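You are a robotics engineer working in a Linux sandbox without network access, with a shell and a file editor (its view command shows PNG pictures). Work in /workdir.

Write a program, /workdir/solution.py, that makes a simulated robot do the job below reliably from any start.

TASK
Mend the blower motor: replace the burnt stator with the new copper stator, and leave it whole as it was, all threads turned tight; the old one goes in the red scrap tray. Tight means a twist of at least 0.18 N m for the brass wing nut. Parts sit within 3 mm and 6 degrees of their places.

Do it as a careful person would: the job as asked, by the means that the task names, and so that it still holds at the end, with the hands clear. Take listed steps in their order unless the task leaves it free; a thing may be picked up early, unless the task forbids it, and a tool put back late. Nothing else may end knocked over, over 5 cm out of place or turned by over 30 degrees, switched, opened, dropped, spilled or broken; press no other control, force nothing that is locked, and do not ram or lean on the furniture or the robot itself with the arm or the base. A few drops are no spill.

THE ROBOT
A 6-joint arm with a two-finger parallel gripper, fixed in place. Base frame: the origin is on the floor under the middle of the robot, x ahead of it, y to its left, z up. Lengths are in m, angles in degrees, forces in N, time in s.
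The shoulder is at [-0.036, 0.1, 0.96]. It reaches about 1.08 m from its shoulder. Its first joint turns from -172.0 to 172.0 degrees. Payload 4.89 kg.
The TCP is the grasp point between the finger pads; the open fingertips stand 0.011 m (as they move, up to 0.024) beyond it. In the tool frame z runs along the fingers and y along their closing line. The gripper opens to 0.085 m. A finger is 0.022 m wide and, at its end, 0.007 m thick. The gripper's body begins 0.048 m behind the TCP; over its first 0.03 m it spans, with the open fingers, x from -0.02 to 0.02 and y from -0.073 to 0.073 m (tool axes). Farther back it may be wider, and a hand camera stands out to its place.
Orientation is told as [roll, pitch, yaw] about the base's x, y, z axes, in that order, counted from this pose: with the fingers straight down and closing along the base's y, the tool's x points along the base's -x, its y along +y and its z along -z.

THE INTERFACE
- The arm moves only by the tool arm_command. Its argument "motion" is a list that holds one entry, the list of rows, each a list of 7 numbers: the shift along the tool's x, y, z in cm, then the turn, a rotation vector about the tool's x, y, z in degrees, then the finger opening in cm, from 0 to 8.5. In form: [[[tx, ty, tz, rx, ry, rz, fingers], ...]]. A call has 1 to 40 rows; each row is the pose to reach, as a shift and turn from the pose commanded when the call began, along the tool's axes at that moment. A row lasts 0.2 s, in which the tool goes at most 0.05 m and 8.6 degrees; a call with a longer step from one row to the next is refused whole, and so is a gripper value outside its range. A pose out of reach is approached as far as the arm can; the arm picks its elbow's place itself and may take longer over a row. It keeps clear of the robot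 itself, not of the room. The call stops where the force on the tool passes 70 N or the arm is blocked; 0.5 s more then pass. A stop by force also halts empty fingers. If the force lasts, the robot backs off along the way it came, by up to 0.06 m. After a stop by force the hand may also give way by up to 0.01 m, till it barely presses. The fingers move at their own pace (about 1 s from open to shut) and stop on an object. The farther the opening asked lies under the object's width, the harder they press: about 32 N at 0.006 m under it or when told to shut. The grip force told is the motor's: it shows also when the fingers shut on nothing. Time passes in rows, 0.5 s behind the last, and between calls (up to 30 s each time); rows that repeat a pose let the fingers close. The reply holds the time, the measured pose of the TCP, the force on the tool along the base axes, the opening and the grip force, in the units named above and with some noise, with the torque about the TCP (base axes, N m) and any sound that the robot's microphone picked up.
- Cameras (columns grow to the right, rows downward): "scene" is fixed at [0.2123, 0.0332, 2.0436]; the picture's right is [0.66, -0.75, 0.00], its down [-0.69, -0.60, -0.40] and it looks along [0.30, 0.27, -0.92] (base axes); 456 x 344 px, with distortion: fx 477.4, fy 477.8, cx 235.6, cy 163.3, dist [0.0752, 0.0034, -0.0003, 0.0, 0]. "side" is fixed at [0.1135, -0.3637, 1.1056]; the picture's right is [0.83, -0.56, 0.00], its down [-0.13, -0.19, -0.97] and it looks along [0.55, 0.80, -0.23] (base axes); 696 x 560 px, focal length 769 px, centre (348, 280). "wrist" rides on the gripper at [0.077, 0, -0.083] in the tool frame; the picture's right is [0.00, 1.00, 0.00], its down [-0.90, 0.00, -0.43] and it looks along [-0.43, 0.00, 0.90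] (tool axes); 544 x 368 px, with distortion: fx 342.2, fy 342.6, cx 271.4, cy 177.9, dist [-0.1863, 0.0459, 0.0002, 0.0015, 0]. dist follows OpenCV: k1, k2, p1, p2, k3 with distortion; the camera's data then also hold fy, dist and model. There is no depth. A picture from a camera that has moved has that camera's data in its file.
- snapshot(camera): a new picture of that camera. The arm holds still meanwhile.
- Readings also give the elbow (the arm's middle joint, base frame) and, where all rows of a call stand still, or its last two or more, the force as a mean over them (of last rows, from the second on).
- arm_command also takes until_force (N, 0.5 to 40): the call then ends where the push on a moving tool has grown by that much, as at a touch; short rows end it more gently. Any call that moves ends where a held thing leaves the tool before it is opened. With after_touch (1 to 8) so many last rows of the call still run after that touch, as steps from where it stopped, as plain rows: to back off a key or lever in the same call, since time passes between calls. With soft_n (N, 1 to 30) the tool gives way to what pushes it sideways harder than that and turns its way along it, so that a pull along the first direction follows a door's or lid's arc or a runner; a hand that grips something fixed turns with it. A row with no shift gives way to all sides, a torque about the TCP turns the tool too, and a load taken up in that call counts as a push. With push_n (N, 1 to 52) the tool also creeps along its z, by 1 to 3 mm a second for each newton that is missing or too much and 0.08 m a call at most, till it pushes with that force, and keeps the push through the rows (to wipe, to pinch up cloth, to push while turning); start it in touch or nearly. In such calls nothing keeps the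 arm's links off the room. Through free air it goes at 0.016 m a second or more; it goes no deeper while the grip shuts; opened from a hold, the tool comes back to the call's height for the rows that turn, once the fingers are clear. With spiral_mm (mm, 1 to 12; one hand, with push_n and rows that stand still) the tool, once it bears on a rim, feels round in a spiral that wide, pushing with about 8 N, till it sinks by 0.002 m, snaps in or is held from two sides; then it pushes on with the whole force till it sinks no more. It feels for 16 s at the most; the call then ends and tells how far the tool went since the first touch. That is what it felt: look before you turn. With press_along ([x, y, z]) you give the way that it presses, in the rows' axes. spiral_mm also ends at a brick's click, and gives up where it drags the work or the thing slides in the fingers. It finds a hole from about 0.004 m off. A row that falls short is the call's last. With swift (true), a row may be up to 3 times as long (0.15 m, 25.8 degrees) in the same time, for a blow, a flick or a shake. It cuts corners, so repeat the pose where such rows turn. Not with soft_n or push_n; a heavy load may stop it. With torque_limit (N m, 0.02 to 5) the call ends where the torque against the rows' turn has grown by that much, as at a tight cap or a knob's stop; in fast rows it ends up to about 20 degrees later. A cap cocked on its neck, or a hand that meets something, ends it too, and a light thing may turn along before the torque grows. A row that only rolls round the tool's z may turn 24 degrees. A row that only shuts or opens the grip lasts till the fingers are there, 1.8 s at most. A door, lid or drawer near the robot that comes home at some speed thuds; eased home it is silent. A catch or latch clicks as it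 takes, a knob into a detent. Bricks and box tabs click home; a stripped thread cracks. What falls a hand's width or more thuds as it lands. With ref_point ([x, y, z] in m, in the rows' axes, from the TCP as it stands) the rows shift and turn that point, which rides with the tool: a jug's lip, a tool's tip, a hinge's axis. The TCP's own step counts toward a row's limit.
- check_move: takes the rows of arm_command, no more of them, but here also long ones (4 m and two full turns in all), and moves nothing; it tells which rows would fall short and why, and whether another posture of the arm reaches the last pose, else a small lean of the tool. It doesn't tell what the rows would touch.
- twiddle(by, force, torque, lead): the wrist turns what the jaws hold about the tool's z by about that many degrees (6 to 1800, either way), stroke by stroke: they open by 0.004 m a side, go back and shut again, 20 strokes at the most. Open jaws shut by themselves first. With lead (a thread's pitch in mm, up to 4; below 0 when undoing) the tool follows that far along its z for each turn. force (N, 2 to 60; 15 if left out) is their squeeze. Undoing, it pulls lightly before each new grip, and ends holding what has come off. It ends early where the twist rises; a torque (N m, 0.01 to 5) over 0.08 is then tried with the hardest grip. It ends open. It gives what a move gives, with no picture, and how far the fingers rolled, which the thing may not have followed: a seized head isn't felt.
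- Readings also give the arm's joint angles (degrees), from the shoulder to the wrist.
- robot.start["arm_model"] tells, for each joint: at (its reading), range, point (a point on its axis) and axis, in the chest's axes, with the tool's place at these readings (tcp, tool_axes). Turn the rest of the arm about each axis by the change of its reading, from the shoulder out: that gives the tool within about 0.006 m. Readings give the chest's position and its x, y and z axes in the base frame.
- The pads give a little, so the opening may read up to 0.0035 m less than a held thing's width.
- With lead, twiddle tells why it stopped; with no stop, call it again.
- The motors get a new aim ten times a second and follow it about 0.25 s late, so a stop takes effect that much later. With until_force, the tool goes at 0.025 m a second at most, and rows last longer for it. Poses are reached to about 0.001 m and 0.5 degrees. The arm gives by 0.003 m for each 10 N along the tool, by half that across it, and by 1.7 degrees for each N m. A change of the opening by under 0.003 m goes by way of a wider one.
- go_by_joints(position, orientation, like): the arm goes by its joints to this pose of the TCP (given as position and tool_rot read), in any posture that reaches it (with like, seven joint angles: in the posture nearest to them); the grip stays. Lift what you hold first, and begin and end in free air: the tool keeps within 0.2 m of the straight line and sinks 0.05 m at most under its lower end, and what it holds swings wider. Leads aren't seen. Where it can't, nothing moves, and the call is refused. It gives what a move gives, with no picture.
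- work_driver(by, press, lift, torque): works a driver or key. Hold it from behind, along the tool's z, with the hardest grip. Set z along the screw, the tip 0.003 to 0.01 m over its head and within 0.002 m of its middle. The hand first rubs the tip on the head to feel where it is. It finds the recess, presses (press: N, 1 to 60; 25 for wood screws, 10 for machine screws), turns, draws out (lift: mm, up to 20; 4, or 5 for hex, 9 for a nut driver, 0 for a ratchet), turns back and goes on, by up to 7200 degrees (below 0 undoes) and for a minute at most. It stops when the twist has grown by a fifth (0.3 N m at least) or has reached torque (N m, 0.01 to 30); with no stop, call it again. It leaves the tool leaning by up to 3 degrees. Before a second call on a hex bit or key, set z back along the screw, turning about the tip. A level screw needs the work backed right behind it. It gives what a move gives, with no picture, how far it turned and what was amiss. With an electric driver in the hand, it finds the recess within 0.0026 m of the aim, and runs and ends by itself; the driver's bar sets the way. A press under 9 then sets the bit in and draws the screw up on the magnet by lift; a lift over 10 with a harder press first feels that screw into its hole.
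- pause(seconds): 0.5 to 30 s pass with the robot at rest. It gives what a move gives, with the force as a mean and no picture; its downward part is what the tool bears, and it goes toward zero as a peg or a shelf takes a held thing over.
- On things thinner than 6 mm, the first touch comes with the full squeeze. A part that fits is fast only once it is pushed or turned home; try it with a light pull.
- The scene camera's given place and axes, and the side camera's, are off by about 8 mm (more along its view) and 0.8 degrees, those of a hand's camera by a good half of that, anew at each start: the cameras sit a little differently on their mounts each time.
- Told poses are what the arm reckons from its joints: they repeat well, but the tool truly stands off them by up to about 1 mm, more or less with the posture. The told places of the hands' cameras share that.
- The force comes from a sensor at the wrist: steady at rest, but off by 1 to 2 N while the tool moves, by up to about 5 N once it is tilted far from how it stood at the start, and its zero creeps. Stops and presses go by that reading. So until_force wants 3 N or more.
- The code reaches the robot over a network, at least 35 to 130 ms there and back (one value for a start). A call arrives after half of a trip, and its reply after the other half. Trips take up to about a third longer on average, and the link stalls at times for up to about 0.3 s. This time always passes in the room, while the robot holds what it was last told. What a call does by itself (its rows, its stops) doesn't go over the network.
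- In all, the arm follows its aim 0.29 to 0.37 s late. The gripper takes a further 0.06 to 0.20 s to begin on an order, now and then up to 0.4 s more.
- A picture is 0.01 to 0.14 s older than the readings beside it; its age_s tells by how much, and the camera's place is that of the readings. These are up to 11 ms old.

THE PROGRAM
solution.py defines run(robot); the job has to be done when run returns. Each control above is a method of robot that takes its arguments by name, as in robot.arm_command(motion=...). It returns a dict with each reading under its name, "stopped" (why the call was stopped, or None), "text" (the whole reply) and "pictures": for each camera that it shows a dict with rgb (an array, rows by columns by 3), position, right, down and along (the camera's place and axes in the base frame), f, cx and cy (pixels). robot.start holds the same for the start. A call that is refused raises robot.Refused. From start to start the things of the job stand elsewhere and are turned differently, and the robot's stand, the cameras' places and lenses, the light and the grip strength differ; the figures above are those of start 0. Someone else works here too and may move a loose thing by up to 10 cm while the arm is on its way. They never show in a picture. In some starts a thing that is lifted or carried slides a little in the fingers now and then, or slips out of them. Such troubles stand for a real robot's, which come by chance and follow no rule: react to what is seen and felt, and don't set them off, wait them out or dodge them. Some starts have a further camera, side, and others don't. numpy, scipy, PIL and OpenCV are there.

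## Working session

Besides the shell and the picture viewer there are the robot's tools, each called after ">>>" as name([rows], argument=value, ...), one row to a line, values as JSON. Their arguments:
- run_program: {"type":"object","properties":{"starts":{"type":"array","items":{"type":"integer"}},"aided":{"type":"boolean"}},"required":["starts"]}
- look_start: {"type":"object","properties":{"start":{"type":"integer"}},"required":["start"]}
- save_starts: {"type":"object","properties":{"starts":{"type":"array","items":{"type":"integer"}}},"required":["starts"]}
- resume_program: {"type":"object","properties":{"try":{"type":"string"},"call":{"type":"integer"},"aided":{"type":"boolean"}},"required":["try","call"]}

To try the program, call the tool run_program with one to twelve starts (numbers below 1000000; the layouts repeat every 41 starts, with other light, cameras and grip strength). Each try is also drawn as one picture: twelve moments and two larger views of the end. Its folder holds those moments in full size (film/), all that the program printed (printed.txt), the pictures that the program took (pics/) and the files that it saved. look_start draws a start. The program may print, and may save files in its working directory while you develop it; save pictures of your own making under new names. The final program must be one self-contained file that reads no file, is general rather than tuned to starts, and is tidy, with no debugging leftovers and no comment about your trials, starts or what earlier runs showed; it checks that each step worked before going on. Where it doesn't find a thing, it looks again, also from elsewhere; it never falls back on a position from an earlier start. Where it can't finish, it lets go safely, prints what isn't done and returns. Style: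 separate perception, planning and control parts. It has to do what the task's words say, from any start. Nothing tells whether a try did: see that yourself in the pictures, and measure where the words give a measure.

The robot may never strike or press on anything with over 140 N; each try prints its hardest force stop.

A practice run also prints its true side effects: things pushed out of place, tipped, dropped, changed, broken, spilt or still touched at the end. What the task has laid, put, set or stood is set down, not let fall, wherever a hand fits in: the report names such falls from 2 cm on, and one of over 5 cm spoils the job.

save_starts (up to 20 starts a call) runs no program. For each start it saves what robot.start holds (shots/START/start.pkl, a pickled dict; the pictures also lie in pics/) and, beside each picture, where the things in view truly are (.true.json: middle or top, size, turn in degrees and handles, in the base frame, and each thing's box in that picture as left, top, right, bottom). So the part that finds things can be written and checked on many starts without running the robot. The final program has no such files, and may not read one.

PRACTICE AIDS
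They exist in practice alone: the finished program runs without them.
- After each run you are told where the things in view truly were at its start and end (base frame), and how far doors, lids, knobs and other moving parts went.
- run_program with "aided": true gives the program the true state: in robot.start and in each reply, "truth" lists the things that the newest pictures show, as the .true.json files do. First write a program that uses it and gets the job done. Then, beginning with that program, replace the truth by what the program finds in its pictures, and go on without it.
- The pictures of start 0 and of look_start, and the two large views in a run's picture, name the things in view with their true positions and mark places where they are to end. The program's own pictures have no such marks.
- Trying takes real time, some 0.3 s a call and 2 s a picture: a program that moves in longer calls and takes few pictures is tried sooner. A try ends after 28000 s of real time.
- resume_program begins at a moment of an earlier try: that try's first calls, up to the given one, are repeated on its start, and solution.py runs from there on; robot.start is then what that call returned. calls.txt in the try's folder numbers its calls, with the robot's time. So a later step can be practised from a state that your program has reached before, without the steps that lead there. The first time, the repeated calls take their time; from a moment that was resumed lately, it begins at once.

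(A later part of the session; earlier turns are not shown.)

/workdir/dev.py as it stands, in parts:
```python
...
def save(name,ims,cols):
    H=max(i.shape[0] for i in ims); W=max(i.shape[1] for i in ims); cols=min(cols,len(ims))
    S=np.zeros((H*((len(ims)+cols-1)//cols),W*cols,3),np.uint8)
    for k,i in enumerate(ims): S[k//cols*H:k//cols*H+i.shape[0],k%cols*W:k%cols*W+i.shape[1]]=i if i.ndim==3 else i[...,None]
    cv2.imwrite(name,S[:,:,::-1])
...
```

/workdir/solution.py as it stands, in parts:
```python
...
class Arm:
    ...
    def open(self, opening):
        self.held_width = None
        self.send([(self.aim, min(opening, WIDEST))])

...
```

>>> run_program(starts=[218,219,222,223,224,225,226,227,228,229,230,231], aided=false)

```text
start 218: the program ran to its end; ended at 1067 s after 566 calls; force stops 0; side effects: none; picture: runs/053_start218/film.png
truly, at the start (base frame, m): new copper stator middle [0.859, 0.296, 0.754], turned 93.0 degrees; motor rotor middle [0.78, 0.43, 0.818], turned -90.0 degrees; motor end shield middle [0.78, 0.43, 0.821], turned -90.0 degrees; brass wing nut middle [0.78, 0.477, 0.837], turned -90.0 degrees; brass wing nut middle [0.78, 0.383, 0.837], turned -90.0 degrees; burnt stator middle [0.78, 0.43, 0.797], turned -90.0 degrees; motor scrap top [0.663, 0.24, 0.739], turned -75.0 degrees
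truly, at the end (base frame, m): new copper stator middle [0.78, 0.43, 0.797], turned 135.0 degrees; motor rotor middle [0.78, 0.43, 0.818], turned -90.0 degrees; motor end shield middle [0.78, 0.43, 0.821], turned -90.0 degrees; brass wing nut middle [0.78, 0.477, 0.837], turned -138.0 degrees; brass wing nut middle [0.78, 0.383, 0.837], turned 30.0 degrees; burnt stator middle [0.663, 0.241, 0.758], turned -108.0 degrees; motor scrap top [0.662, 0.24, 0.739], turned -75.0 degrees; blower motor leaflet middle [1.031, 0.512, 0.868], turned -93.0 degrees; rotor block middle [0.865, 0.595, 0.747], turned -90.0 degrees; red scrap tray middle [0.662, 0.24, 0.749], turned -75.0 degrees
Done: the new stator is in, both nuts are tight and the old stator is in the tray.

start 219: the program ran to its end; ended at 1074 s after 596 calls; force stops 0; side effects: none; picture: runs/053_start219/film.png
truly, at the start (base frame, m): new copper stator middle [0.657, 0.438, 0.754], turned -54.0 degrees; motor rotor middle [0.73, 0.58, 0.818], turned -90.0 degrees; motor end shield middle [0.73, 0.58, 0.821], turned -90.0 degrees; brass wing nut middle [0.73, 0.627, 0.837], turned -90.0 degrees; brass wing nut middle [0.73, 0.533, 0.837], turned -90.0 degrees; burnt stator middle [0.73, 0.58, 0.797], turned -90.0 degrees; motor scrap top [0.738, 0.294, 0.739], turned -84.0 degrees
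truly, at the end (base frame, m): new copper stator middle [0.73, 0.58, 0.797], turned -45.0 degrees; motor rotor middle [0.73, 0.58, 0.818], turned -90.0 degrees; motor end shield middle [0.731, 0.58, 0.821], turned -90.0 degrees; brass wing nut middle [0.73, 0.627, 0.837], turned -122.0 degrees; brass wing nut middle [0.73, 0.533, 0.837], turned -140.0 degrees; burnt stator middle [0.74, 0.295, 0.758], turned -129.0 degrees; motor scrap top [0.738, 0.294, 0.739], turned -84.0 degrees; blower motor leaflet middle [0.969, 0.576, 0.868], turned -91.0 degrees; rotor block middle [0.815, 0.745, 0.747], turned -90.0 degrees; red scrap tray middle [0.738, 0.294, 0.749], turned -84.0 degrees
fit the end shield: the part slipped out of the fingers; starting the step again
screw the right nut on: the part slipped out of the fingers; starting the step again
Done: the new stator is in, both nuts are tight and the old stator is in the tray.

start 222: the program ran to its end; ended at 1160 s after 631 calls; force stops 0; side effects: none; picture: runs/053_start222/film.png
truly, at the start (base frame, m): new copper stator middle [0.603, 0.293, 0.754], turned 122.0 degrees; motor rotor middle [0.68, 0.43, 0.818], turned -90.0 degrees; motor end shield middle [0.68, 0.43, 0.821], turned -90.0 degrees; brass wing nut middle [0.68, 0.477, 0.837], turned -90.0 degrees; brass wing nut middle [0.68, 0.383, 0.837], turned -90.0 degrees; burnt stator middle [0.68, 0.43, 0.797], turned -90.0 degrees; motor scrap top [0.737, 0.254, 0.739], turned -97.0 degrees
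truly, at the end (base frame, m): new copper stator middle [0.68, 0.43, 0.797], turned 135.0 degrees; motor rotor middle [0.68, 0.43, 0.818], turned -110.0 degrees; motor end shield middle [0.68, 0.43, 0.821], turned -90.0 degrees; brass wing nut middle [0.68, 0.477, 0.837], turned -133.0 degrees; brass wing nut middle [0.68, 0.383, 0.837], turned 30.0 degrees; burnt stator middle [0.737, 0.255, 0.758], turned -147.0 degrees; motor scrap top [0.737, 0.254, 0.739], turned -97.0 degrees; blower motor leaflet middle [0.924, 0.418, 0.868], turned -89.0 degrees; rotor block middle [0.765, 0.595, 0.747], turned -90.0 degrees; red scrap tray middle [0.737, 0.254, 0.749], turned -97.0 degrees
put the old stator in the tray: the part slipped out of the fingers; starting the step again
put the old stator in the tray: the part slipped out of the fingers; starting the step again
fit the end shield: the part slipped out of the fingers; starting the step again
Done: the new stator is in, both nuts are tight and the old stator is in the tray.

start 223: the program ran to its end; ended at 1045 s after 568 calls; force stops 0; side effects: none; picture: runs/053_start223/film.png
truly, at the start (base frame, m): new copper stator middle [0.687, 0.453, 0.754], turned -109.0 degrees; motor rotor middle [0.68, 0.58, 0.818], turned -90.0 degrees; motor end shield middle [0.68, 0.58, 0.821], turned -90.0 degrees; brass wing nut middle [0.68, 0.627, 0.837], turned -90.0 degrees; brass wing nut middle [0.68, 0.533, 0.837], turned -90.0 degrees; burnt stator middle [0.68, 0.58, 0.797], turned -90.0 degrees; motor scrap top [0.6, 0.309, 0.739], turned -101.0 degrees
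truly, at the end (base frame, m): new copper stator middle [0.68, 0.58, 0.797], turned -90.0 degrees; motor rotor middle [0.68, 0.58, 0.818], turned -90.0 degrees; motor end shield middle [0.68, 0.58, 0.821], turned -90.0 degrees; brass wing nut middle [0.68, 0.627, 0.837], turned 51.0 degrees; brass wing nut middle [0.68, 0.533, 0.837], turned 42.0 degrees; burnt stator middle [0.6, 0.31, 0.758], turned -116.0 degrees; motor scrap top [0.6, 0.309, 0.739], turned -101.0 degrees; blower motor leaflet middle [0.935, 0.626, 0.868], turned -92.0 degrees; rotor block middle [0.765, 0.745, 0.747], turned -90.0 degrees; red scrap tray middle [0.6, 0.309, 0.749], turned -101.0 degrees
Done: the new stator is in, both nuts are tight and the old stator is in the tray.

start 224: the program ran to its end; ended at 1105 s after 569 calls; force stops 0; side effects: none; picture: runs/053_start224/film.png
truly, at the start (base frame, m): new copper stator middle [0.663, 0.347, 0.754], turned 33.0 degrees; motor rotor middle [0.68, 0.48, 0.818], turned -90.0 degrees; motor end shield middle [0.68, 0.48, 0.821], turned -90.0 degrees; brass wing nut middle [0.68, 0.527, 0.837], turned -90.0 degrees; brass wing nut middle [0.68, 0.433, 0.837], turned -90.0 degrees; burnt stator middle [0.68, 0.48, 0.797], turned -90.0 degrees; motor scrap top [0.629, 0.198, 0.739], turned -101.0 degrees; red scrap tray middle [0.629, 0.198, 0.749], turned -101.0 degrees; green lead middle [0.58, -0.015, 0.738]
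truly, at the end (base frame, m): new copper stator middle [0.68, 0.48, 0.797], turned 45.0 degrees; motor rotor middle [0.68, 0.48, 0.818], turned -90.0 degrees; motor end shield middle [0.68, 0.48, 0.821], turned -90.0 degrees; brass wing nut middle [0.68, 0.527, 0.837], turned 52.0 degrees; brass wing nut middle [0.68, 0.433, 0.837], turned 45.0 degrees; burnt stator middle [0.629, 0.198, 0.758], turned -131.0 degrees; motor scrap top [0.629, 0.198, 0.739], turned -101.0 degrees; blower motor leaflet middle [0.933, 0.522, 0.868], turned -90.0 degrees; rotor block middle [0.765, 0.645, 0.747], turned -90.0 degrees; red scrap tray middle [0.629, 0.198, 0.749], turned -101.0 degrees
Done: the new stator is in, both nuts are tight and the old stator is in the tray.

start 225: the program ran to its end; ended at 1066 s after 563 calls; force stops 0; side effects: none; picture: runs/053_start225/film.png
truly, at the start (base frame, m): new copper stator middle [0.646, 0.405, 0.754], turned -151.0 degrees; motor rotor middle [0.78, 0.48, 0.818], turned -90.0 degrees; motor end shield middle [0.78, 0.48, 0.821], turned -90.0 degrees; brass wing nut middle [0.78, 0.527, 0.837], turned -90.0 degrees; brass wing nut middle [0.78, 0.433, 0.837], turned -90.0 degrees; burnt stator middle [0.78, 0.48, 0.797], turned -90.0 degrees; motor scrap top [0.805, 0.295, 0.739], turned 26.0 degrees; green lead middle [0.68, -0.015, 0.738]; red lead middle [0.679, -0.155, 0.738]; green plug middle [0.777, 0.011, 0.741], turned -90.0 degrees; green plug middle [0.777, -0.041, 0.741], turned -90.0 degrees; red plug middle [0.777, -0.129, 0.741], turned -90.0 degrees; red plug middle [0.777, -0.181, 0.741], turned -90.0 degrees
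truly, at the end (base frame, m): new copper stator middle [0.78, 0.48, 0.797], turned -135.0 degrees; motor rotor middle [0.78, 0.48, 0.818], turned -91.0 degrees; motor end shield middle [0.78, 0.48, 0.821], turned -90.0 degrees; brass wing nut middle [0.78, 0.527, 0.837], turned -133.0 degrees; brass wing nut middle [0.78, 0.433, 0.837], turned -140.0 degrees; burnt stator middle [0.805, 0.296, 0.758], turned -124.0 degrees; motor scrap top [0.805, 0.295, 0.739], turned 26.0 degrees; blower motor leaflet middle [1.018, 0.501, 0.868], turned -91.0 degrees; red scrap tray middle [0.805, 0.295, 0.749], turned 26.0 degrees; rotor block middle [0.865, 0.645, 0.747], turned -90.0 degrees
Done: the new stator is in, both nuts are tight and the old stator is in the tray.

start 226: the program ran to its end; ended at 1077 s after 566 calls; force stops 0; side effects: none; picture: runs/053_start226/film.png
truly, at the start (base frame, m): new copper stator middle [0.748, 0.444, 0.754], turned 122.0 degrees; motor rotor middle [0.73, 0.58, 0.818], turned -90.0 degrees; motor end shield middle [0.73, 0.58, 0.821], turned -90.0 degrees; brass wing nut middle [0.73, 0.627, 0.837], turned -90.0 degrees; brass wing nut middle [0.73, 0.533, 0.837], turned -90.0 degrees; burnt stator middle [0.73, 0.58, 0.797], turned -90.0 degrees; motor scrap top [0.721, 0.289, 0.739], turned -85.0 degrees
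truly, at the end (base frame, m): new copper stator middle [0.73, 0.58, 0.797], turned 134.0 degrees; motor rotor middle [0.73, 0.58, 0.818], turned -90.0 degrees; motor end shield middle [0.73, 0.58, 0.821], turned -90.0 degrees; brass wing nut middle [0.73, 0.627, 0.837], turned 57.0 degrees; brass wing nut middle [0.73, 0.533, 0.837], turned -134.0 degrees; burnt stator middle [0.721, 0.289, 0.758], turned -115.0 degrees; motor scrap top [0.721, 0.289, 0.739], turned -85.0 degrees; blower motor leaflet middle [0.975, 0.505, 0.868], turned -89.0 degrees; rotor block middle [0.815, 0.745, 0.747], turned -90.0 degrees; red scrap tray middle [0.721, 0.289, 0.749], turned -85.0 degrees
Done: the new stator is in, both nuts are tight and the old stator is in the tray.

start 227: the program ran to its end; ended at 1029 s after 568 calls; force stops 0; side effects: none; picture: runs/053_start227/film.png
truly, at the start (base frame, m): new copper stator middle [0.695, 0.343, 0.754], turned -116.0 degrees; motor rotor middle [0.73, 0.48, 0.818], turned -90.0 degrees; motor end shield middle [0.73, 0.48, 0.821], turned -90.0 degrees; brass wing nut middle [0.73, 0.527, 0.837], turned -90.0 degrees; brass wing nut middle [0.73, 0.433, 0.837], turned -90.0 degrees; burnt stator middle [0.73, 0.48, 0.797], turned -90.0 degrees; motor scrap top [0.72, 0.187, 0.739], turned -85.0 degrees
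truly, at the end (base frame, m): new copper stator middle [0.73, 0.479, 0.797], turned -91.0 degrees; motor rotor middle [0.73, 0.48, 0.818], turned -91.0 degrees; motor end shield middle [0.73, 0.48, 0.821], turned -91.0 degrees; brass wing nut middle [0.73, 0.527, 0.837], turned 48.0 degrees; brass wing nut middle [0.73, 0.433, 0.837], turned -143.0 degrees; burnt stator middle [0.72, 0.187, 0.758], turned -130.0 degrees; motor scrap top [0.72, 0.187, 0.739], turned -85.0 degrees; blower motor leaflet middle [0.966, 0.465, 0.868], turned -90.0 degrees; rotor block middle [0.815, 0.645, 0.747], turned -90.0 degrees; red scrap tray middle [0.72, 0.187, 0.749], turned -85.0 degrees
Done: the new stator is in, both nuts are tight and the old stator is in the tray.

start 228: the program ran to its end; ended at 1086 s after 555 calls; force stops 0; side effects: none; picture: runs/053_start228/film.png
truly, at the start (base frame, m): new copper stator middle [0.72, 0.382, 0.754], turned -71.0 degrees; motor rotor middle [0.68, 0.53, 0.818], turned -90.0 degrees; motor end shield middle [0.68, 0.53, 0.821], turned -90.0 degrees; brass wing nut middle [0.68, 0.577, 0.837], turned -90.0 degrees; brass wing nut middle [0.68, 0.483, 0.837], turned -90.0 degrees; burnt stator middle [0.68, 0.53, 0.797], turned -90.0 degrees; motor scrap top [0.699, 0.243, 0.739], turned -77.0 degrees
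truly, at the end (base frame, m): new copper stator middle [0.68, 0.53, 0.797], turned -45.0 degrees; motor rotor middle [0.68, 0.53, 0.818], turned -90.0 degrees; motor end shield middle [0.68, 0.53, 0.821], turned -90.0 degrees; brass wing nut middle [0.68, 0.577, 0.837], turned -125.0 degrees; brass wing nut middle [0.68, 0.483, 0.837], turned -133.0 degrees; burnt stator middle [0.699, 0.243, 0.758], turned -122.0 degrees; motor scrap top [0.699, 0.243, 0.739], turned -77.0 degrees; blower motor leaflet middle [0.925, 0.542, 0.868], turned -92.0 degrees; rotor block middle [0.765, 0.695, 0.747], turned -90.0 degrees; red scrap tray middle [0.699, 0.243, 0.749], turned -77.0 degrees
Done: the new stator is in, both nuts are tight and the old stator is in the tray.

start 229: the program ran to its end; ended at 1078 s after 573 calls; force stops 0; side effects: none; picture: runs/053_start229/film.png
truly, at the start (base frame, m): new copper stator middle [0.801, 0.398, 0.754], turned -94.0 degrees; motor rotor middle [0.73, 0.53, 0.818], turned -90.0 degrees; motor end shield middle [0.73, 0.53, 0.821], turned -90.0 degrees; brass wing nut middle [0.73, 0.577, 0.837], turned -90.0 degrees; brass wing nut middle [0.73, 0.483, 0.837], turned -90.0 degrees; burnt stator middle [0.73, 0.53, 0.797], turned -90.0 degrees; motor scrap top [0.661, 0.376, 0.739], turned -116.0 degrees; green lead middle [0.63, 0.035, 0.738]; green plug middle [0.727, 0.061, 0.741], turned -90.0 degrees; green plug middle [0.727, 0.009, 0.741], turned -90.0 degrees; red lead middle [0.629, -0.105, 0.738]
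truly, at the end (base frame, m): new copper stator middle [0.73, 0.53, 0.797], turned -90.0 degrees; motor rotor middle [0.73, 0.53, 0.818], turned -90.0 degrees; motor end shield middle [0.73, 0.53, 0.821], turned -90.0 degrees; brass wing nut middle [0.73, 0.577, 0.837], turned -127.0 degrees; brass wing nut middle [0.73, 0.483, 0.837], turned -137.0 degrees; burnt stator middle [0.661, 0.376, 0.758], turned -116.0 degrees; motor scrap top [0.661, 0.376, 0.739], turned -116.0 degrees; blower motor leaflet middle [0.965, 0.556, 0.868], turned -90.0 degrees; red scrap tray middle [0.661, 0.376, 0.749], turned -116.0 degrees; rotor block middle [0.815, 0.695, 0.747], turned -90.0 degrees
screw the right nut on: the right nut is not where it was; starting the step again
Done: the new stator is in, both nuts are tight and the old stator is in the tray.

start 230: the program ran to its end; ended at 1047 s after 556 calls; force stops 0; side effects: none; picture: runs/053_start230/film.png
truly, at the start (base frame, m): new copper stator middle [0.738, 0.452, 0.754], turned -139.0 degrees; motor rotor middle [0.68, 0.58, 0.818], turned -90.0 degrees; motor end shield middle [0.68, 0.58, 0.821], turned -90.0 degrees; brass wing nut middle [0.68, 0.627, 0.837], turned -90.0 degrees; brass wing nut middle [0.68, 0.533, 0.837], turned -90.0 degrees; burnt stator middle [0.68, 0.58, 0.797], turned -90.0 degrees; motor scrap top [0.581, 0.307, 0.739], turned -115.0 degrees; red scrap tray middle [0.581, 0.307, 0.749], turned -115.0 degrees
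truly, at the end (base frame, m): new copper stator middle [0.68, 0.58, 0.797], turned -134.0 degrees; motor rotor middle [0.68, 0.58, 0.818], turned -90.0 degrees; motor end shield middle [0.681, 0.58, 0.821], turned -90.0 degrees; brass wing nut middle [0.68, 0.627, 0.837], turned 62.0 degrees; brass wing nut middle [0.68, 0.533, 0.837], turned -132.0 degrees; burnt stator middle [0.581, 0.307, 0.758], turned -115.0 degrees; motor scrap top [0.581, 0.307, 0.739], turned -115.0 degrees; blower motor leaflet middle [0.939, 0.553, 0.868], turned -89.0 degrees; rotor block middle [0.765, 0.745, 0.747], turned -90.0 degrees; red scrap tray middle [0.581, 0.307, 0.749], turned -115.0 degrees
Done: the new stator is in, both nuts are tight and the old stator is in the tray.

start 231: the program ran to its end; ended at 1076 s after 568 calls; force stops 0; side effects: none; picture: runs/053_start231/film.png
truly, at the start (base frame, m): new copper stator middle [0.673, 0.455, 0.754], turned 65.0 degrees; motor rotor middle [0.73, 0.58, 0.818], turned -90.0 degrees; motor end shield middle [0.73, 0.58, 0.821], turned -90.0 degrees; brass wing nut middle [0.73, 0.627, 0.837], turned -90.0 degrees; brass wing nut middle [0.73, 0.533, 0.837], turned -90.0 degrees; burnt stator middle [0.73, 0.58, 0.797], turned -90.0 degrees; motor scrap top [0.726, 0.3, 0.739], turned -71.0 degrees; red scrap tray middle [0.726, 0.3, 0.749], turned -71.0 degrees
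truly, at the end (base frame, m): new copper stator middle [0.73, 0.58, 0.797], turned 90.0 degrees; motor rotor middle [0.73, 0.58, 0.818], turned -90.0 degrees; motor end shield middle [0.73, 0.58, 0.821], turned -90.0 degrees; brass wing nut middle [0.73, 0.627, 0.837], turned 48.0 degrees; brass wing nut middle [0.73, 0.533, 0.837], turned -139.0 degrees; burnt stator middle [0.724, 0.3, 0.758], turned -116.0 degrees; motor scrap top [0.726, 0.3, 0.739], turned -71.0 degrees; blower motor leaflet middle [0.98, 0.522, 0.868], turned -90.0 degrees; rotor block middle [0.815, 0.745, 0.747], turned -90.0 degrees; red scrap tray middle [0.726, 0.3, 0.749], turned -71.0 degrees
Done: the new stator is in, both nuts are tight and the old stator is in the tray.
```

```bash
cd /workdir; diff <(cat src/p[0-9]_*.py) solution.py && echo clean; python3 - <<'E'
from PIL import Image, ImageDraw
import glob
fs=sorted(glob.glob('runs/053_start222/pics/*_wrist.png'))
print(len(fs))
sel=fs[14:62]
W,H=204,138
im=Image.new('RGB',(W*8,H*6))
for i,p in enumerate(sel):
    a=Image.open(p).convert('RGB').resize((W,H))
    ImageDraw.Draw(a).text((4,4),p.split('/')[-1][:3],fill=(255,255,0))
    im.paste(a,((i%8)*W,(i//8)*H))
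im.save('v/s222.png')
E
```

```text
clean
66
```

View /workdir/v/s222.png

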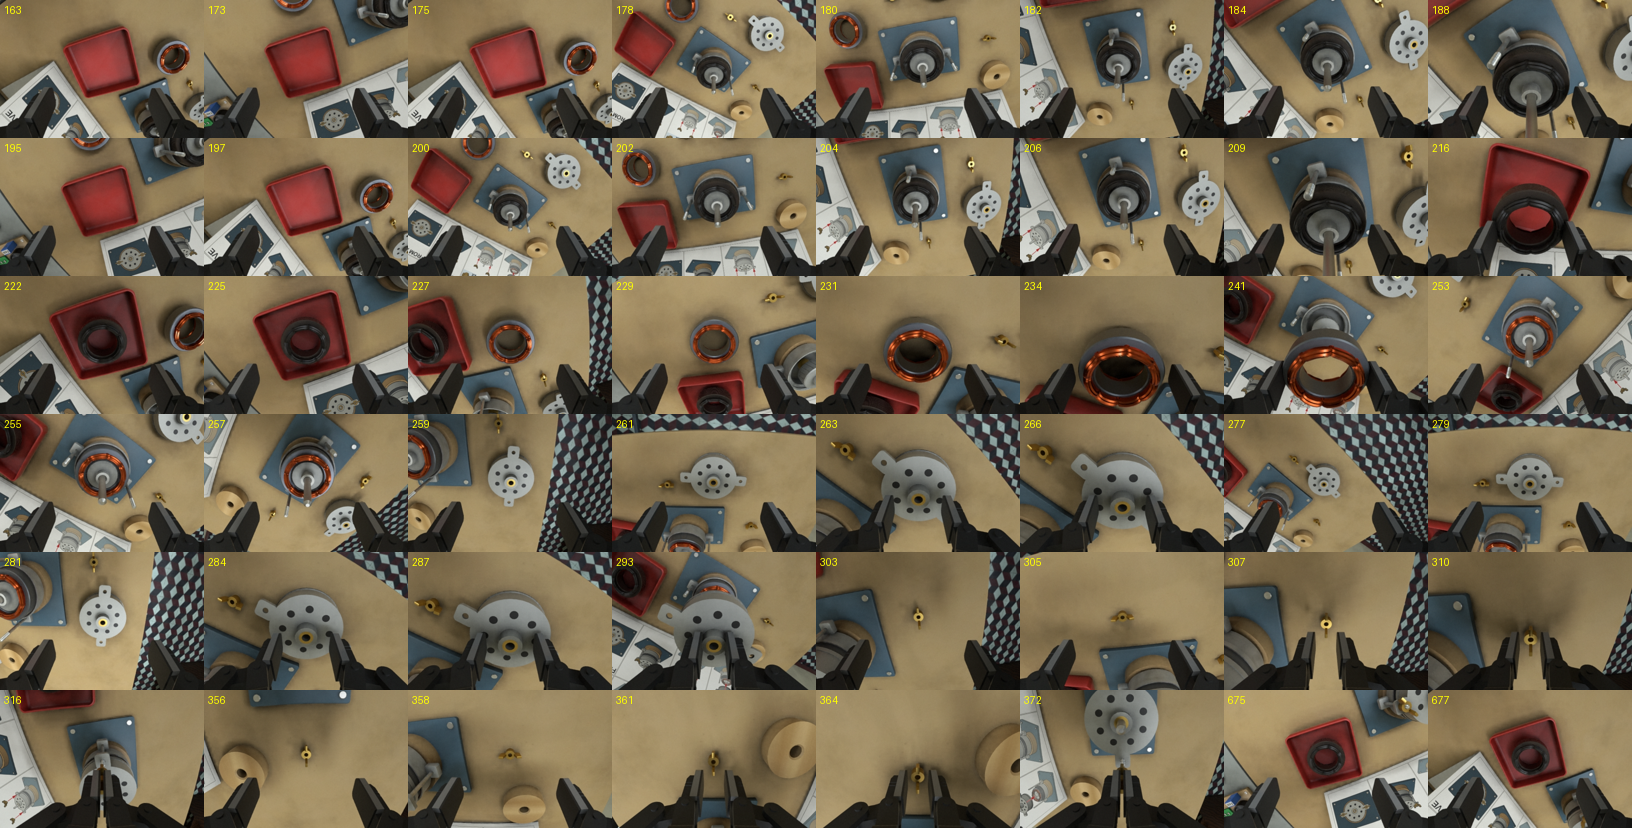

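```bash
cd /workdir && python3 - <<'E'
from PIL import Image
d='runs/053_start222/pics/'
crops=[('188',(180,120,400,368)),('209',(170,100,390,348)),('241',(150,0,370,248)),('255',(170,70,390,318))]
im=Image.new('RGB',(4*396,446))
for i,(n,b) in enumerate(crops):
    im.paste(Image.open(d+n+'_wrist.png').convert('RGB').crop(b).resize((396,446),Image.LANCZOS),(i*396,0))
im.save('v/rotor.png')
E
```

```text
(no output)
```

View /workdir/v/rotor.png

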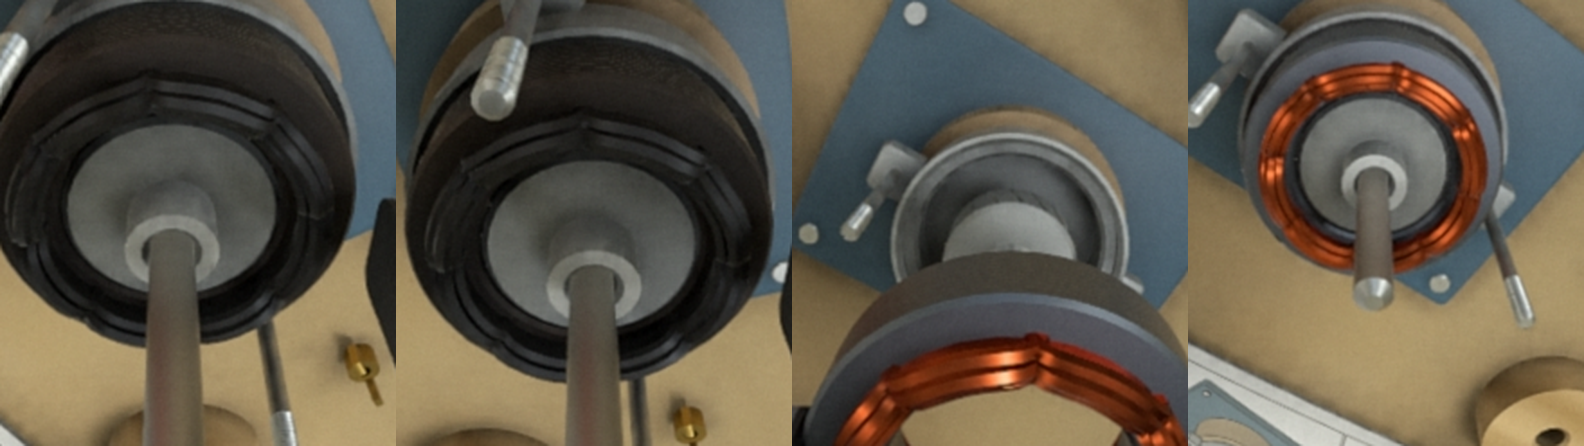

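>>> run_program(starts=[30,31,32,33,34,35,36,37,38,39,40], aided=false)

```text
start 30: the program ran to its end; ended at 1031 s after 577 calls; force stops 0; side effects: none; picture: runs/054_start30/film.png
truly, at the start (base frame, m): new copper stator middle [0.641, 0.46, 0.754], turned 176.0 degrees; motor rotor middle [0.68, 0.58, 0.818], turned -90.0 degrees; motor end shield middle [0.68, 0.58, 0.821], turned -90.0 degrees; brass wing nut middle [0.68, 0.627, 0.837], turned -90.0 degrees; brass wing nut middle [0.68, 0.533, 0.837], turned -90.0 degrees; burnt stator middle [0.68, 0.58, 0.797], turned -90.0 degrees; motor scrap top [0.771, 0.325, 0.739], turned -78.0 degrees; red scrap tray middle [0.771, 0.325, 0.749], turned -78.0 degrees; green lead middle [0.58, 0.085, 0.738]; green plug middle [0.677, 0.111, 0.741], turned -90.0 degrees; green plug middle [0.677, 0.059, 0.741], turned -90.0 degrees
truly, at the end (base frame, m): new copper stator middle [0.68, 0.58, 0.797], turned 180.0 degrees; motor rotor middle [0.68, 0.58, 0.818], turned -90.0 degrees; motor end shield middle [0.68, 0.58, 0.821], turned -90.0 degrees; brass wing nut middle [0.68, 0.627, 0.837], turned 50.0 degrees; brass wing nut middle [0.68, 0.533, 0.837], turned 45.0 degrees; burnt stator middle [0.772, 0.324, 0.758], turned -123.0 degrees; motor scrap top [0.771, 0.325, 0.739], turned -78.0 degrees; rotor block middle [0.765, 0.745, 0.747], turned -90.0 degrees; blower motor leaflet middle [0.941, 0.657, 0.868], turned -90.0 degrees; red scrap tray middle [0.771, 0.325, 0.749], turned -78.0 degrees
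fit the end shield: the end shield is not where it was; starting the step again
Done: the new stator is in, both nuts are tight and the old stator is in the tray.

start 31: the program ran to its end; ended at 1122 s after 605 calls; force stops 0; side effects: none; picture: runs/054_start31/film.png
truly, at the start (base frame, m): new copper stator middle [0.549, 0.381, 0.754], turned -129.0 degrees; motor rotor middle [0.68, 0.43, 0.818], turned -90.0 degrees; motor end shield middle [0.68, 0.43, 0.821], turned -90.0 degrees; brass wing nut middle [0.68, 0.477, 0.837], turned -90.0 degrees; brass wing nut middle [0.68, 0.383, 0.837], turned -90.0 degrees; burnt stator middle [0.68, 0.43, 0.797], turned -90.0 degrees; motor scrap top [0.652, 0.164, 0.739], turned -122.0 degrees
truly, at the end (base frame, m): new copper stator middle [0.68, 0.43, 0.797], turned -90.0 degrees; motor rotor middle [0.68, 0.43, 0.818], turned -90.0 degrees; motor end shield middle [0.68, 0.43, 0.821], turned -90.0 degrees; brass wing nut middle [0.68, 0.477, 0.837], turned -143.0 degrees; brass wing nut middle [0.68, 0.383, 0.837], turned -152.0 degrees; burnt stator middle [0.652, 0.164, 0.758], turned -137.0 degrees; motor scrap top [0.652, 0.164, 0.739], turned -122.0 degrees; blower motor leaflet middle [0.924, 0.402, 0.868], turned -91.0 degrees; rotor block middle [0.765, 0.595, 0.747], turned -90.0 degrees; red scrap tray middle [0.652, 0.164, 0.749], turned -122.0 degrees
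fit the end shield: the part slipped out of the fingers; starting the step again
fit the end shield: the part slipped out of the fingers; starting the step again
Done: the new stator is in, both nuts are tight and the old stator is in the tray.

start 32: the program ran to its end; ended at 998 s after 551 calls; force stops 0; side effects: none; picture: runs/054_start32/film.png
truly, at the start (base frame, m): new copper stator middle [0.547, -0.546, 0.754], turned 68.0 degrees; motor rotor middle [0.502, -0.46, 0.818], turned -135.0 degrees; motor end shield middle [0.502, -0.46, 0.821], turned -135.0 degrees; brass wing nut middle [0.535, -0.426, 0.837], turned -135.0 degrees; brass wing nut middle [0.469, -0.493, 0.837], turned -135.0 degrees; burnt stator middle [0.502, -0.46, 0.797], turned -135.0 degrees; motor scrap top [0.311, -0.591, 0.739], turned 112.0 degrees
truly, at the end (base frame, m): new copper stator middle [0.502, -0.46, 0.797], turned 90.0 degrees; motor rotor middle [0.502, -0.46, 0.818], turned -135.0 degrees; motor end shield middle [0.502, -0.46, 0.821], turned -135.0 degrees; brass wing nut middle [0.535, -0.426, 0.837], turned -38.0 degrees; brass wing nut middle [0.469, -0.493, 0.837], turned -43.0 degrees; burnt stator middle [0.311, -0.591, 0.758], turned -143.0 degrees; motor scrap top [0.311, -0.591, 0.739], turned 112.0 degrees; blower motor leaflet middle [0.675, -0.657, 0.868], turned -136.0 degrees; rotor block middle [0.679, -0.403, 0.747], turned -135.0 degrees; red scrap tray middle [0.311, -0.591, 0.749], turned 112.0 degrees
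Done: the new stator is in, both nuts are tight and the old stator is in the tray.

start 33: the program ran to its end; ended at 1140 s after 590 calls; force stops 0; side effects: none; picture: runs/054_start33/film.png
truly, at the start (base frame, m): new copper stator middle [0.799, 0.349, 0.754], turned -104.0 degrees; motor rotor middle [0.78, 0.48, 0.818], turned -90.0 degrees; motor end shield middle [0.78, 0.48, 0.821], turned -90.0 degrees; brass wing nut middle [0.78, 0.527, 0.837], turned -90.0 degrees; brass wing nut middle [0.78, 0.433, 0.837], turned -90.0 degrees; burnt stator middle [0.78, 0.48, 0.797], turned -90.0 degrees; motor scrap top [0.697, 0.194, 0.739], turned -76.0 degrees
truly, at the end (base frame, m): new copper stator middle [0.78, 0.48, 0.797], turned -89.0 degrees; motor rotor middle [0.78, 0.48, 0.818], turned -90.0 degrees; motor end shield middle [0.78, 0.48, 0.821], turned -90.0 degrees; brass wing nut middle [0.78, 0.527, 0.837], turned -130.0 degrees; brass wing nut middle [0.78, 0.433, 0.837], turned 38.0 degrees; burnt stator middle [0.698, 0.194, 0.758], turned -136.0 degrees; motor scrap top [0.698, 0.194, 0.739], turned -76.0 degrees; blower motor leaflet middle [1.031, 0.457, 0.868], turned -86.0 degrees; rotor block middle [0.865, 0.645, 0.747], turned -90.0 degrees; red scrap tray middle [0.698, 0.194, 0.749], turned -76.0 degrees
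take the end shield off: the part slipped out of the fingers; starting the step again
screw the left nut on: the part slipped out of the fingers; starting the step again
Done: the new stator is in, both nuts are tight and the old stator is in the tray.

start 34: the program ran to its end; ended at 1006 s after 560 calls; force stops 0; side effects: none; picture: runs/054_start34/film.png
truly, at the start (base frame, m): new copper stator middle [0.562, 0.608, 0.754], turned -69.0 degrees; motor rotor middle [0.68, 0.48, 0.818], turned -90.0 degrees; motor end shield middle [0.68, 0.48, 0.821], turned -90.0 degrees; brass wing nut middle [0.68, 0.527, 0.837], turned -90.0 degrees; brass wing nut middle [0.68, 0.433, 0.837], turned -90.0 degrees; burnt stator middle [0.68, 0.48, 0.797], turned -90.0 degrees; motor scrap top [0.651, 0.272, 0.739], turned 11.0 degrees
truly, at the end (base frame, m): new copper stator middle [0.681, 0.48, 0.797], turned -46.0 degrees; motor rotor middle [0.68, 0.48, 0.818], turned -90.0 degrees; motor end shield middle [0.681, 0.48, 0.821], turned -90.0 degrees; brass wing nut middle [0.68, 0.527, 0.837], turned 52.0 degrees; brass wing nut middle [0.68, 0.433, 0.837], turned -140.0 degrees; burnt stator middle [0.651, 0.272, 0.758], turned -124.0 degrees; motor scrap top [0.651, 0.272, 0.739], turned 11.0 degrees; blower motor leaflet middle [0.932, 0.446, 0.868], turned -92.0 degrees; rotor block middle [0.765, 0.645, 0.747], turned -90.0 degrees; red scrap tray middle [0.651, 0.272, 0.749], turned 11.0 degrees
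Done: the new stator is in, both nuts are tight and the old stator is in the tray.

start 35: the program ran to its end; ended at 1077 s after 576 calls; force stops 0; side effects: none; picture: runs/054_start35/film.png
truly, at the start (base frame, m): new copper stator middle [0.682, 0.39, 0.754], turned 5.0 degrees; motor rotor middle [0.73, 0.53, 0.818], turned -90.0 degrees; motor end shield middle [0.73, 0.53, 0.821], turned -90.0 degrees; brass wing nut middle [0.73, 0.577, 0.837], turned -90.0 degrees; brass wing nut middle [0.73, 0.483, 0.837], turned -90.0 degrees; burnt stator middle [0.73, 0.53, 0.797], turned -90.0 degrees; motor scrap top [0.724, 0.264, 0.739], turned -88.0 degrees
truly, at the end (base frame, m): new copper stator middle [0.73, 0.53, 0.797], turned 44.0 degrees; motor rotor middle [0.73, 0.53, 0.818], turned -90.0 degrees; motor end shield middle [0.73, 0.53, 0.821], turned -90.0 degrees; brass wing nut middle [0.73, 0.577, 0.837], turned -129.0 degrees; brass wing nut middle [0.73, 0.483, 0.837], turned -134.0 degrees; burnt stator middle [0.723, 0.265, 0.758], turned -118.0 degrees; motor scrap top [0.724, 0.264, 0.739], turned -88.0 degrees; blower motor leaflet middle [0.974, 0.461, 0.868], turned -91.0 degrees; rotor block middle [0.815, 0.695, 0.747], turned -90.0 degrees; red scrap tray middle [0.724, 0.264, 0.749], turned -88.0 degrees
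take the end shield off: the part slipped out of the fingers; starting the step again
Done: the new stator is in, both nuts are tight and the old stator is in the tray.

start 36: the program ran to its end; ended at 1090 s after 580 calls; force stops 0; side effects: none; picture: runs/054_start36/film.png
truly, at the start (base frame, m): new copper stator middle [0.59, 0.673, 0.754], turned 9.0 degrees; motor rotor middle [0.68, 0.58, 0.818], turned -90.0 degrees; motor end shield middle [0.68, 0.58, 0.821], turned -90.0 degrees; brass wing nut middle [0.68, 0.627, 0.837], turned -90.0 degrees; brass wing nut middle [0.68, 0.533, 0.837], turned -90.0 degrees; burnt stator middle [0.68, 0.58, 0.797], turned -90.0 degrees; motor scrap top [0.648, 0.39, 0.739], turned -134.0 degrees
truly, at the end (base frame, m): new copper stator middle [0.68, 0.58, 0.797], turned 0.0 degrees; motor rotor middle [0.68, 0.58, 0.818], turned -90.0 degrees; motor end shield middle [0.68, 0.58, 0.821], turned -90.0 degrees; brass wing nut middle [0.68, 0.627, 0.837], turned 57.0 degrees; brass wing nut middle [0.68, 0.533, 0.837], turned -134.0 degrees; burnt stator middle [0.649, 0.39, 0.758], turned -119.0 degrees; motor scrap top [0.648, 0.39, 0.739], turned -134.0 degrees; blower motor leaflet middle [0.92, 0.635, 0.868], turned -89.0 degrees; rotor block middle [0.765, 0.745, 0.747], turned -90.0 degrees; red scrap tray middle [0.648, 0.39, 0.749], turned -134.0 degrees
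fit the new stator: the new stator is not where it was; starting the step again
Done: the new stator is in, both nuts are tight and the old stator is in the tray.

start 37: the program ran to its end; ended at 1014 s after 551 calls; force stops 0; side effects: none; picture: runs/054_start37/film.png
truly, at the start (base frame, m): new copper stator middle [0.527, 0.495, 0.754], turned -11.0 degrees; motor rotor middle [0.68, 0.58, 0.818], turned -90.0 degrees; motor end shield middle [0.68, 0.58, 0.821], turned -90.0 degrees; brass wing nut middle [0.68, 0.627, 0.837], turned -90.0 degrees; brass wing nut middle [0.68, 0.533, 0.837], turned -90.0 degrees; burnt stator middle [0.68, 0.58, 0.797], turned -90.0 degrees; motor scrap top [0.684, 0.386, 0.739], turned 138.0 degrees; green lead middle [0.58, 0.085, 0.738]; green plug middle [0.677, 0.111, 0.741], turned -90.0 degrees; green plug middle [0.677, 0.059, 0.741], turned -90.0 degrees; red lead middle [0.579, -0.055, 0.738]; red plug middle [0.677, -0.029, 0.741], turned -90.0 degrees; red scrap tray middle [0.684, 0.386, 0.749], turned 138.0 degrees; red plug middle [0.677, -0.081, 0.741], turned -90.0 degrees
truly, at the end (base frame, m): new copper stator middle [0.68, 0.58, 0.797], turned -1.0 degrees; motor rotor middle [0.68, 0.58, 0.818], turned -90.0 degrees; motor end shield middle [0.68, 0.58, 0.821], turned -90.0 degrees; brass wing nut middle [0.68, 0.627, 0.837], turned 57.0 degrees; brass wing nut middle [0.68, 0.533, 0.837], turned -132.0 degrees; burnt stator middle [0.683, 0.386, 0.758], turned -117.0 degrees; motor scrap top [0.684, 0.386, 0.739], turned 138.0 degrees; blower motor leaflet middle [0.928, 0.531, 0.868], turned -88.0 degrees; rotor block middle [0.765, 0.745, 0.747], turned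 -90.0 degrees; red scrap tray middle [0.684, 0.386, 0.749], turned 138.0 degrees
Done: the new stator is in, both nuts are tight and the old stator is in the tray.

start 38: the program ran to its end; ended at 1145 s after 605 calls; force stops 0; side effects: none; picture: runs/054_start38/film.png
truly, at the start (base frame, m): new copper stator middle [0.569, 0.374, 0.754], turned -45.0 degrees; motor rotor middle [0.68, 0.43, 0.818], turned -90.0 degrees; motor end shield middle [0.68, 0.43, 0.821], turned -90.0 degrees; brass wing nut middle [0.68, 0.477, 0.837], turned -90.0 degrees; brass wing nut middle [0.68, 0.383, 0.837], turned -90.0 degrees; burnt stator middle [0.68, 0.43, 0.797], turned -90.0 degrees; motor scrap top [0.679, 0.167, 0.739], turned -96.0 degrees
truly, at the end (base frame, m): new copper stator middle [0.68, 0.43, 0.797], turned -45.0 degrees; motor rotor middle [0.68, 0.43, 0.818], turned -91.0 degrees; motor end shield middle [0.68, 0.43, 0.821], turned -90.0 degrees; brass wing nut middle [0.68, 0.477, 0.837], turned -130.0 degrees; brass wing nut middle [0.68, 0.383, 0.837], turned -141.0 degrees; burnt stator middle [0.68, 0.167, 0.758], turned -126.0 degrees; motor scrap top [0.679, 0.167, 0.739], turned -96.0 degrees; blower motor leaflet middle [0.927, 0.395, 0.868], turned -87.0 degrees; rotor block middle [0.765, 0.595, 0.747], turned -90.0 degrees; red scrap tray middle [0.679, 0.167, 0.749], turned -96.0 degrees
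screw the left nut on: the part slipped out of the fingers; starting the step again
Done: the new stator is in, both nuts are tight and the old stator is in the tray.

start 39: the program ran to its end; ended at 1088 s after 585 calls; force stops 0; side effects: none; picture: runs/054_start39/film.png
truly, at the start (base frame, m): new copper stator middle [0.816, 0.382, 0.754], turned 28.0 degrees; motor rotor middle [0.73, 0.48, 0.818], turned -90.0 degrees; motor end shield middle [0.73, 0.48, 0.821], turned -90.0 degrees; brass wing nut middle [0.73, 0.527, 0.837], turned -90.0 degrees; brass wing nut middle [0.73, 0.433, 0.837], turned -90.0 degrees; burnt stator middle [0.73, 0.48, 0.797], turned -90.0 degrees; motor scrap top [0.787, 0.228, 0.739], turned -81.0 degrees; green lead middle [0.63, -0.015, 0.738]; green plug middle [0.727, 0.011, 0.741], turned -90.0 degrees; green plug middle [0.727, -0.041, 0.741], turned -90.0 degrees; red lead middle [0.629, -0.155, 0.738]; red plug middle [0.727, -0.129, 0.741], turned -90.0 degrees; red plug middle [0.727, -0.181, 0.741], turned -90.0 degrees; red scrap tray middle [0.787, 0.228, 0.749], turned -81.0 degrees
truly, at the end (base frame, m): new copper stator middle [0.73, 0.48, 0.797], turned 45.0 degrees; motor rotor middle [0.73, 0.48, 0.818], turned -90.0 degrees; motor end shield middle [0.73, 0.48, 0.821], turned -90.0 degrees; brass wing nut middle [0.73, 0.527, 0.837], turned -135.0 degrees; brass wing nut middle [0.73, 0.433, 0.837], turned -138.0 degrees; burnt stator middle [0.787, 0.229, 0.758], turned -126.0 degrees; motor scrap top [0.787, 0.228, 0.739], turned -81.0 degrees; blower motor leaflet middle [0.989, 0.487, 0.868], turned -88.0 degrees; rotor block middle [0.815, 0.645, 0.747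], turned -90.0 degrees; red scrap tray middle [0.787, 0.228, 0.749], turned -81.0 degrees
screw the left nut on: the left nut is not where it was; starting the step again
Done: the new stator is in, both nuts are tight and the old stator is in the tray.

start 40: the program ran to its end; ended at 1013 s after 549 calls; force stops 0; side effects: none; picture: runs/054_start40/film.png
truly, at the start (base frame, m): new copper stator middle [0.529, 0.425, 0.754], turned -84.0 degrees; motor rotor middle [0.68, 0.48, 0.818], turned -90.0 degrees; motor end shield middle [0.68, 0.48, 0.821], turned -90.0 degrees; brass wing nut middle [0.68, 0.527, 0.837], turned -90.0 degrees; brass wing nut middle [0.68, 0.433, 0.837], turned -90.0 degrees; burnt stator middle [0.68, 0.48, 0.797], turned -90.0 degrees; motor scrap top [0.616, 0.286, 0.739], turned -69.0 degrees
truly, at the end (base frame, m): new copper stator middle [0.68, 0.48, 0.797], turned -92.0 degrees; motor rotor middle [0.68, 0.48, 0.818], turned -90.0 degrees; motor end shield middle [0.68, 0.48, 0.821], turned -90.0 degrees; brass wing nut middle [0.68, 0.527, 0.837], turned 52.0 degrees; brass wing nut middle [0.68, 0.433, 0.837], turned 42.0 degrees; burnt stator middle [0.615, 0.287, 0.758], turned -115.0 degrees; motor scrap top [0.616, 0.286, 0.739], turned -69.0 degrees; blower motor leaflet middle [0.928, 0.471, 0.868], turned -94.0 degrees; rotor block middle [0.765, 0.645, 0.747], turned -90.0 degrees; red scrap tray middle [0.616, 0.286, 0.749], turned -69.0 degrees
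Done: the new stator is in, both nuts are tight and the old stator is in the tray.
```

```bash
cd /workdir && python3 - <<'E'
from PIL import Image, ImageDraw
W,H=480,325
im=Image.new('RGB',(4*W,3*H))
for i,s in enumerate(range(30,41)):
    f=Image.open(f'runs/054_start{s}/film.png').convert('RGB')
    a=f.crop((664,600,1256,1000)).resize((W,H),Image.LANCZOS)
    ImageDraw.Draw(a).text((4,4),f'start {s}',fill=(255,255,255))
    im.paste(a,((i%4)*W,(i//4)*H))
im.save('v/final_ends.png')
E
cmp solution.py runs/054_start30/solution.py && cmp solution.py runs/053_start218/solution.py && echo "solution.py is the tested file"
python3 lint.py; grep -nE "open\(['\"]|pickle|truth|\.json|imread|np\.load|trial|start [0-9]|earlier run|TODO|debug" solution.py; grep -n "print(" solution.py; sed -n 1,32p solution.py
echo; grep -l slipped runs/05[34]_start*/printed.txt | tr '\n' ' '; echo; cat runs/05[34]_start*/printed.txt | grep -c slipped; cat runs/05[34]_start*/printed.txt | grep -c "^Done"
```

```text
solution.py is the tested file
unused ['brass', 'burnt', 'run']
undefined set()
unused in outline ['_eye']
lines 2212 {100: 0, 105: 0, 110: 0}
2010:                print(f"{title}: {upset}; starting the step again")
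2207:        print("Done: the new stator is in, both nuts are tight and the old stator is in the tray.")
2209:        print(f"Stopping: {trouble}. Not done: {'; '.join(title for title, _ in steps)}.")
"""Mends the blower motor: nuts and end shield off, stators swapped, shield on, nuts tight.

The file has five parts: shapes, perception, planning, control and the job.
Lengths are in metres, angles in degrees, forces in newtons.
"""
import itertools
import math
from contextlib import suppress
from dataclasses import dataclass, replace
from functools import lru_cache, partial
from operator import attrgetter, itemgetter

import cv2
import numpy as np
from scipy.ndimage import minimum_filter1d, uniform_filter1d
from scipy.optimize import least_squares
from scipy.spatial.transform import Rotation

# ======================================================================================
# Shapes: poses, solids, and the dimensions of the motor's parts and of the hand
# ======================================================================================

X, Y, Z = np.eye(3)


def unit(vectors):
    return vectors / np.maximum(np.linalg.norm(vectors, axis=-1, keepdims=True), 1e-12)


def apart(first, second):
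    """The level distance between points."""
    return np.linalg.norm((first - second)[..., :2], axis=-1)

runs/053_start219/printed.txt runs/053_start222/printed.txt runs/054_start31/printed.txt runs/054_start33/printed.txt runs/054_start35/printed.txt runs/054_start38/printed.txt 
11
23
```

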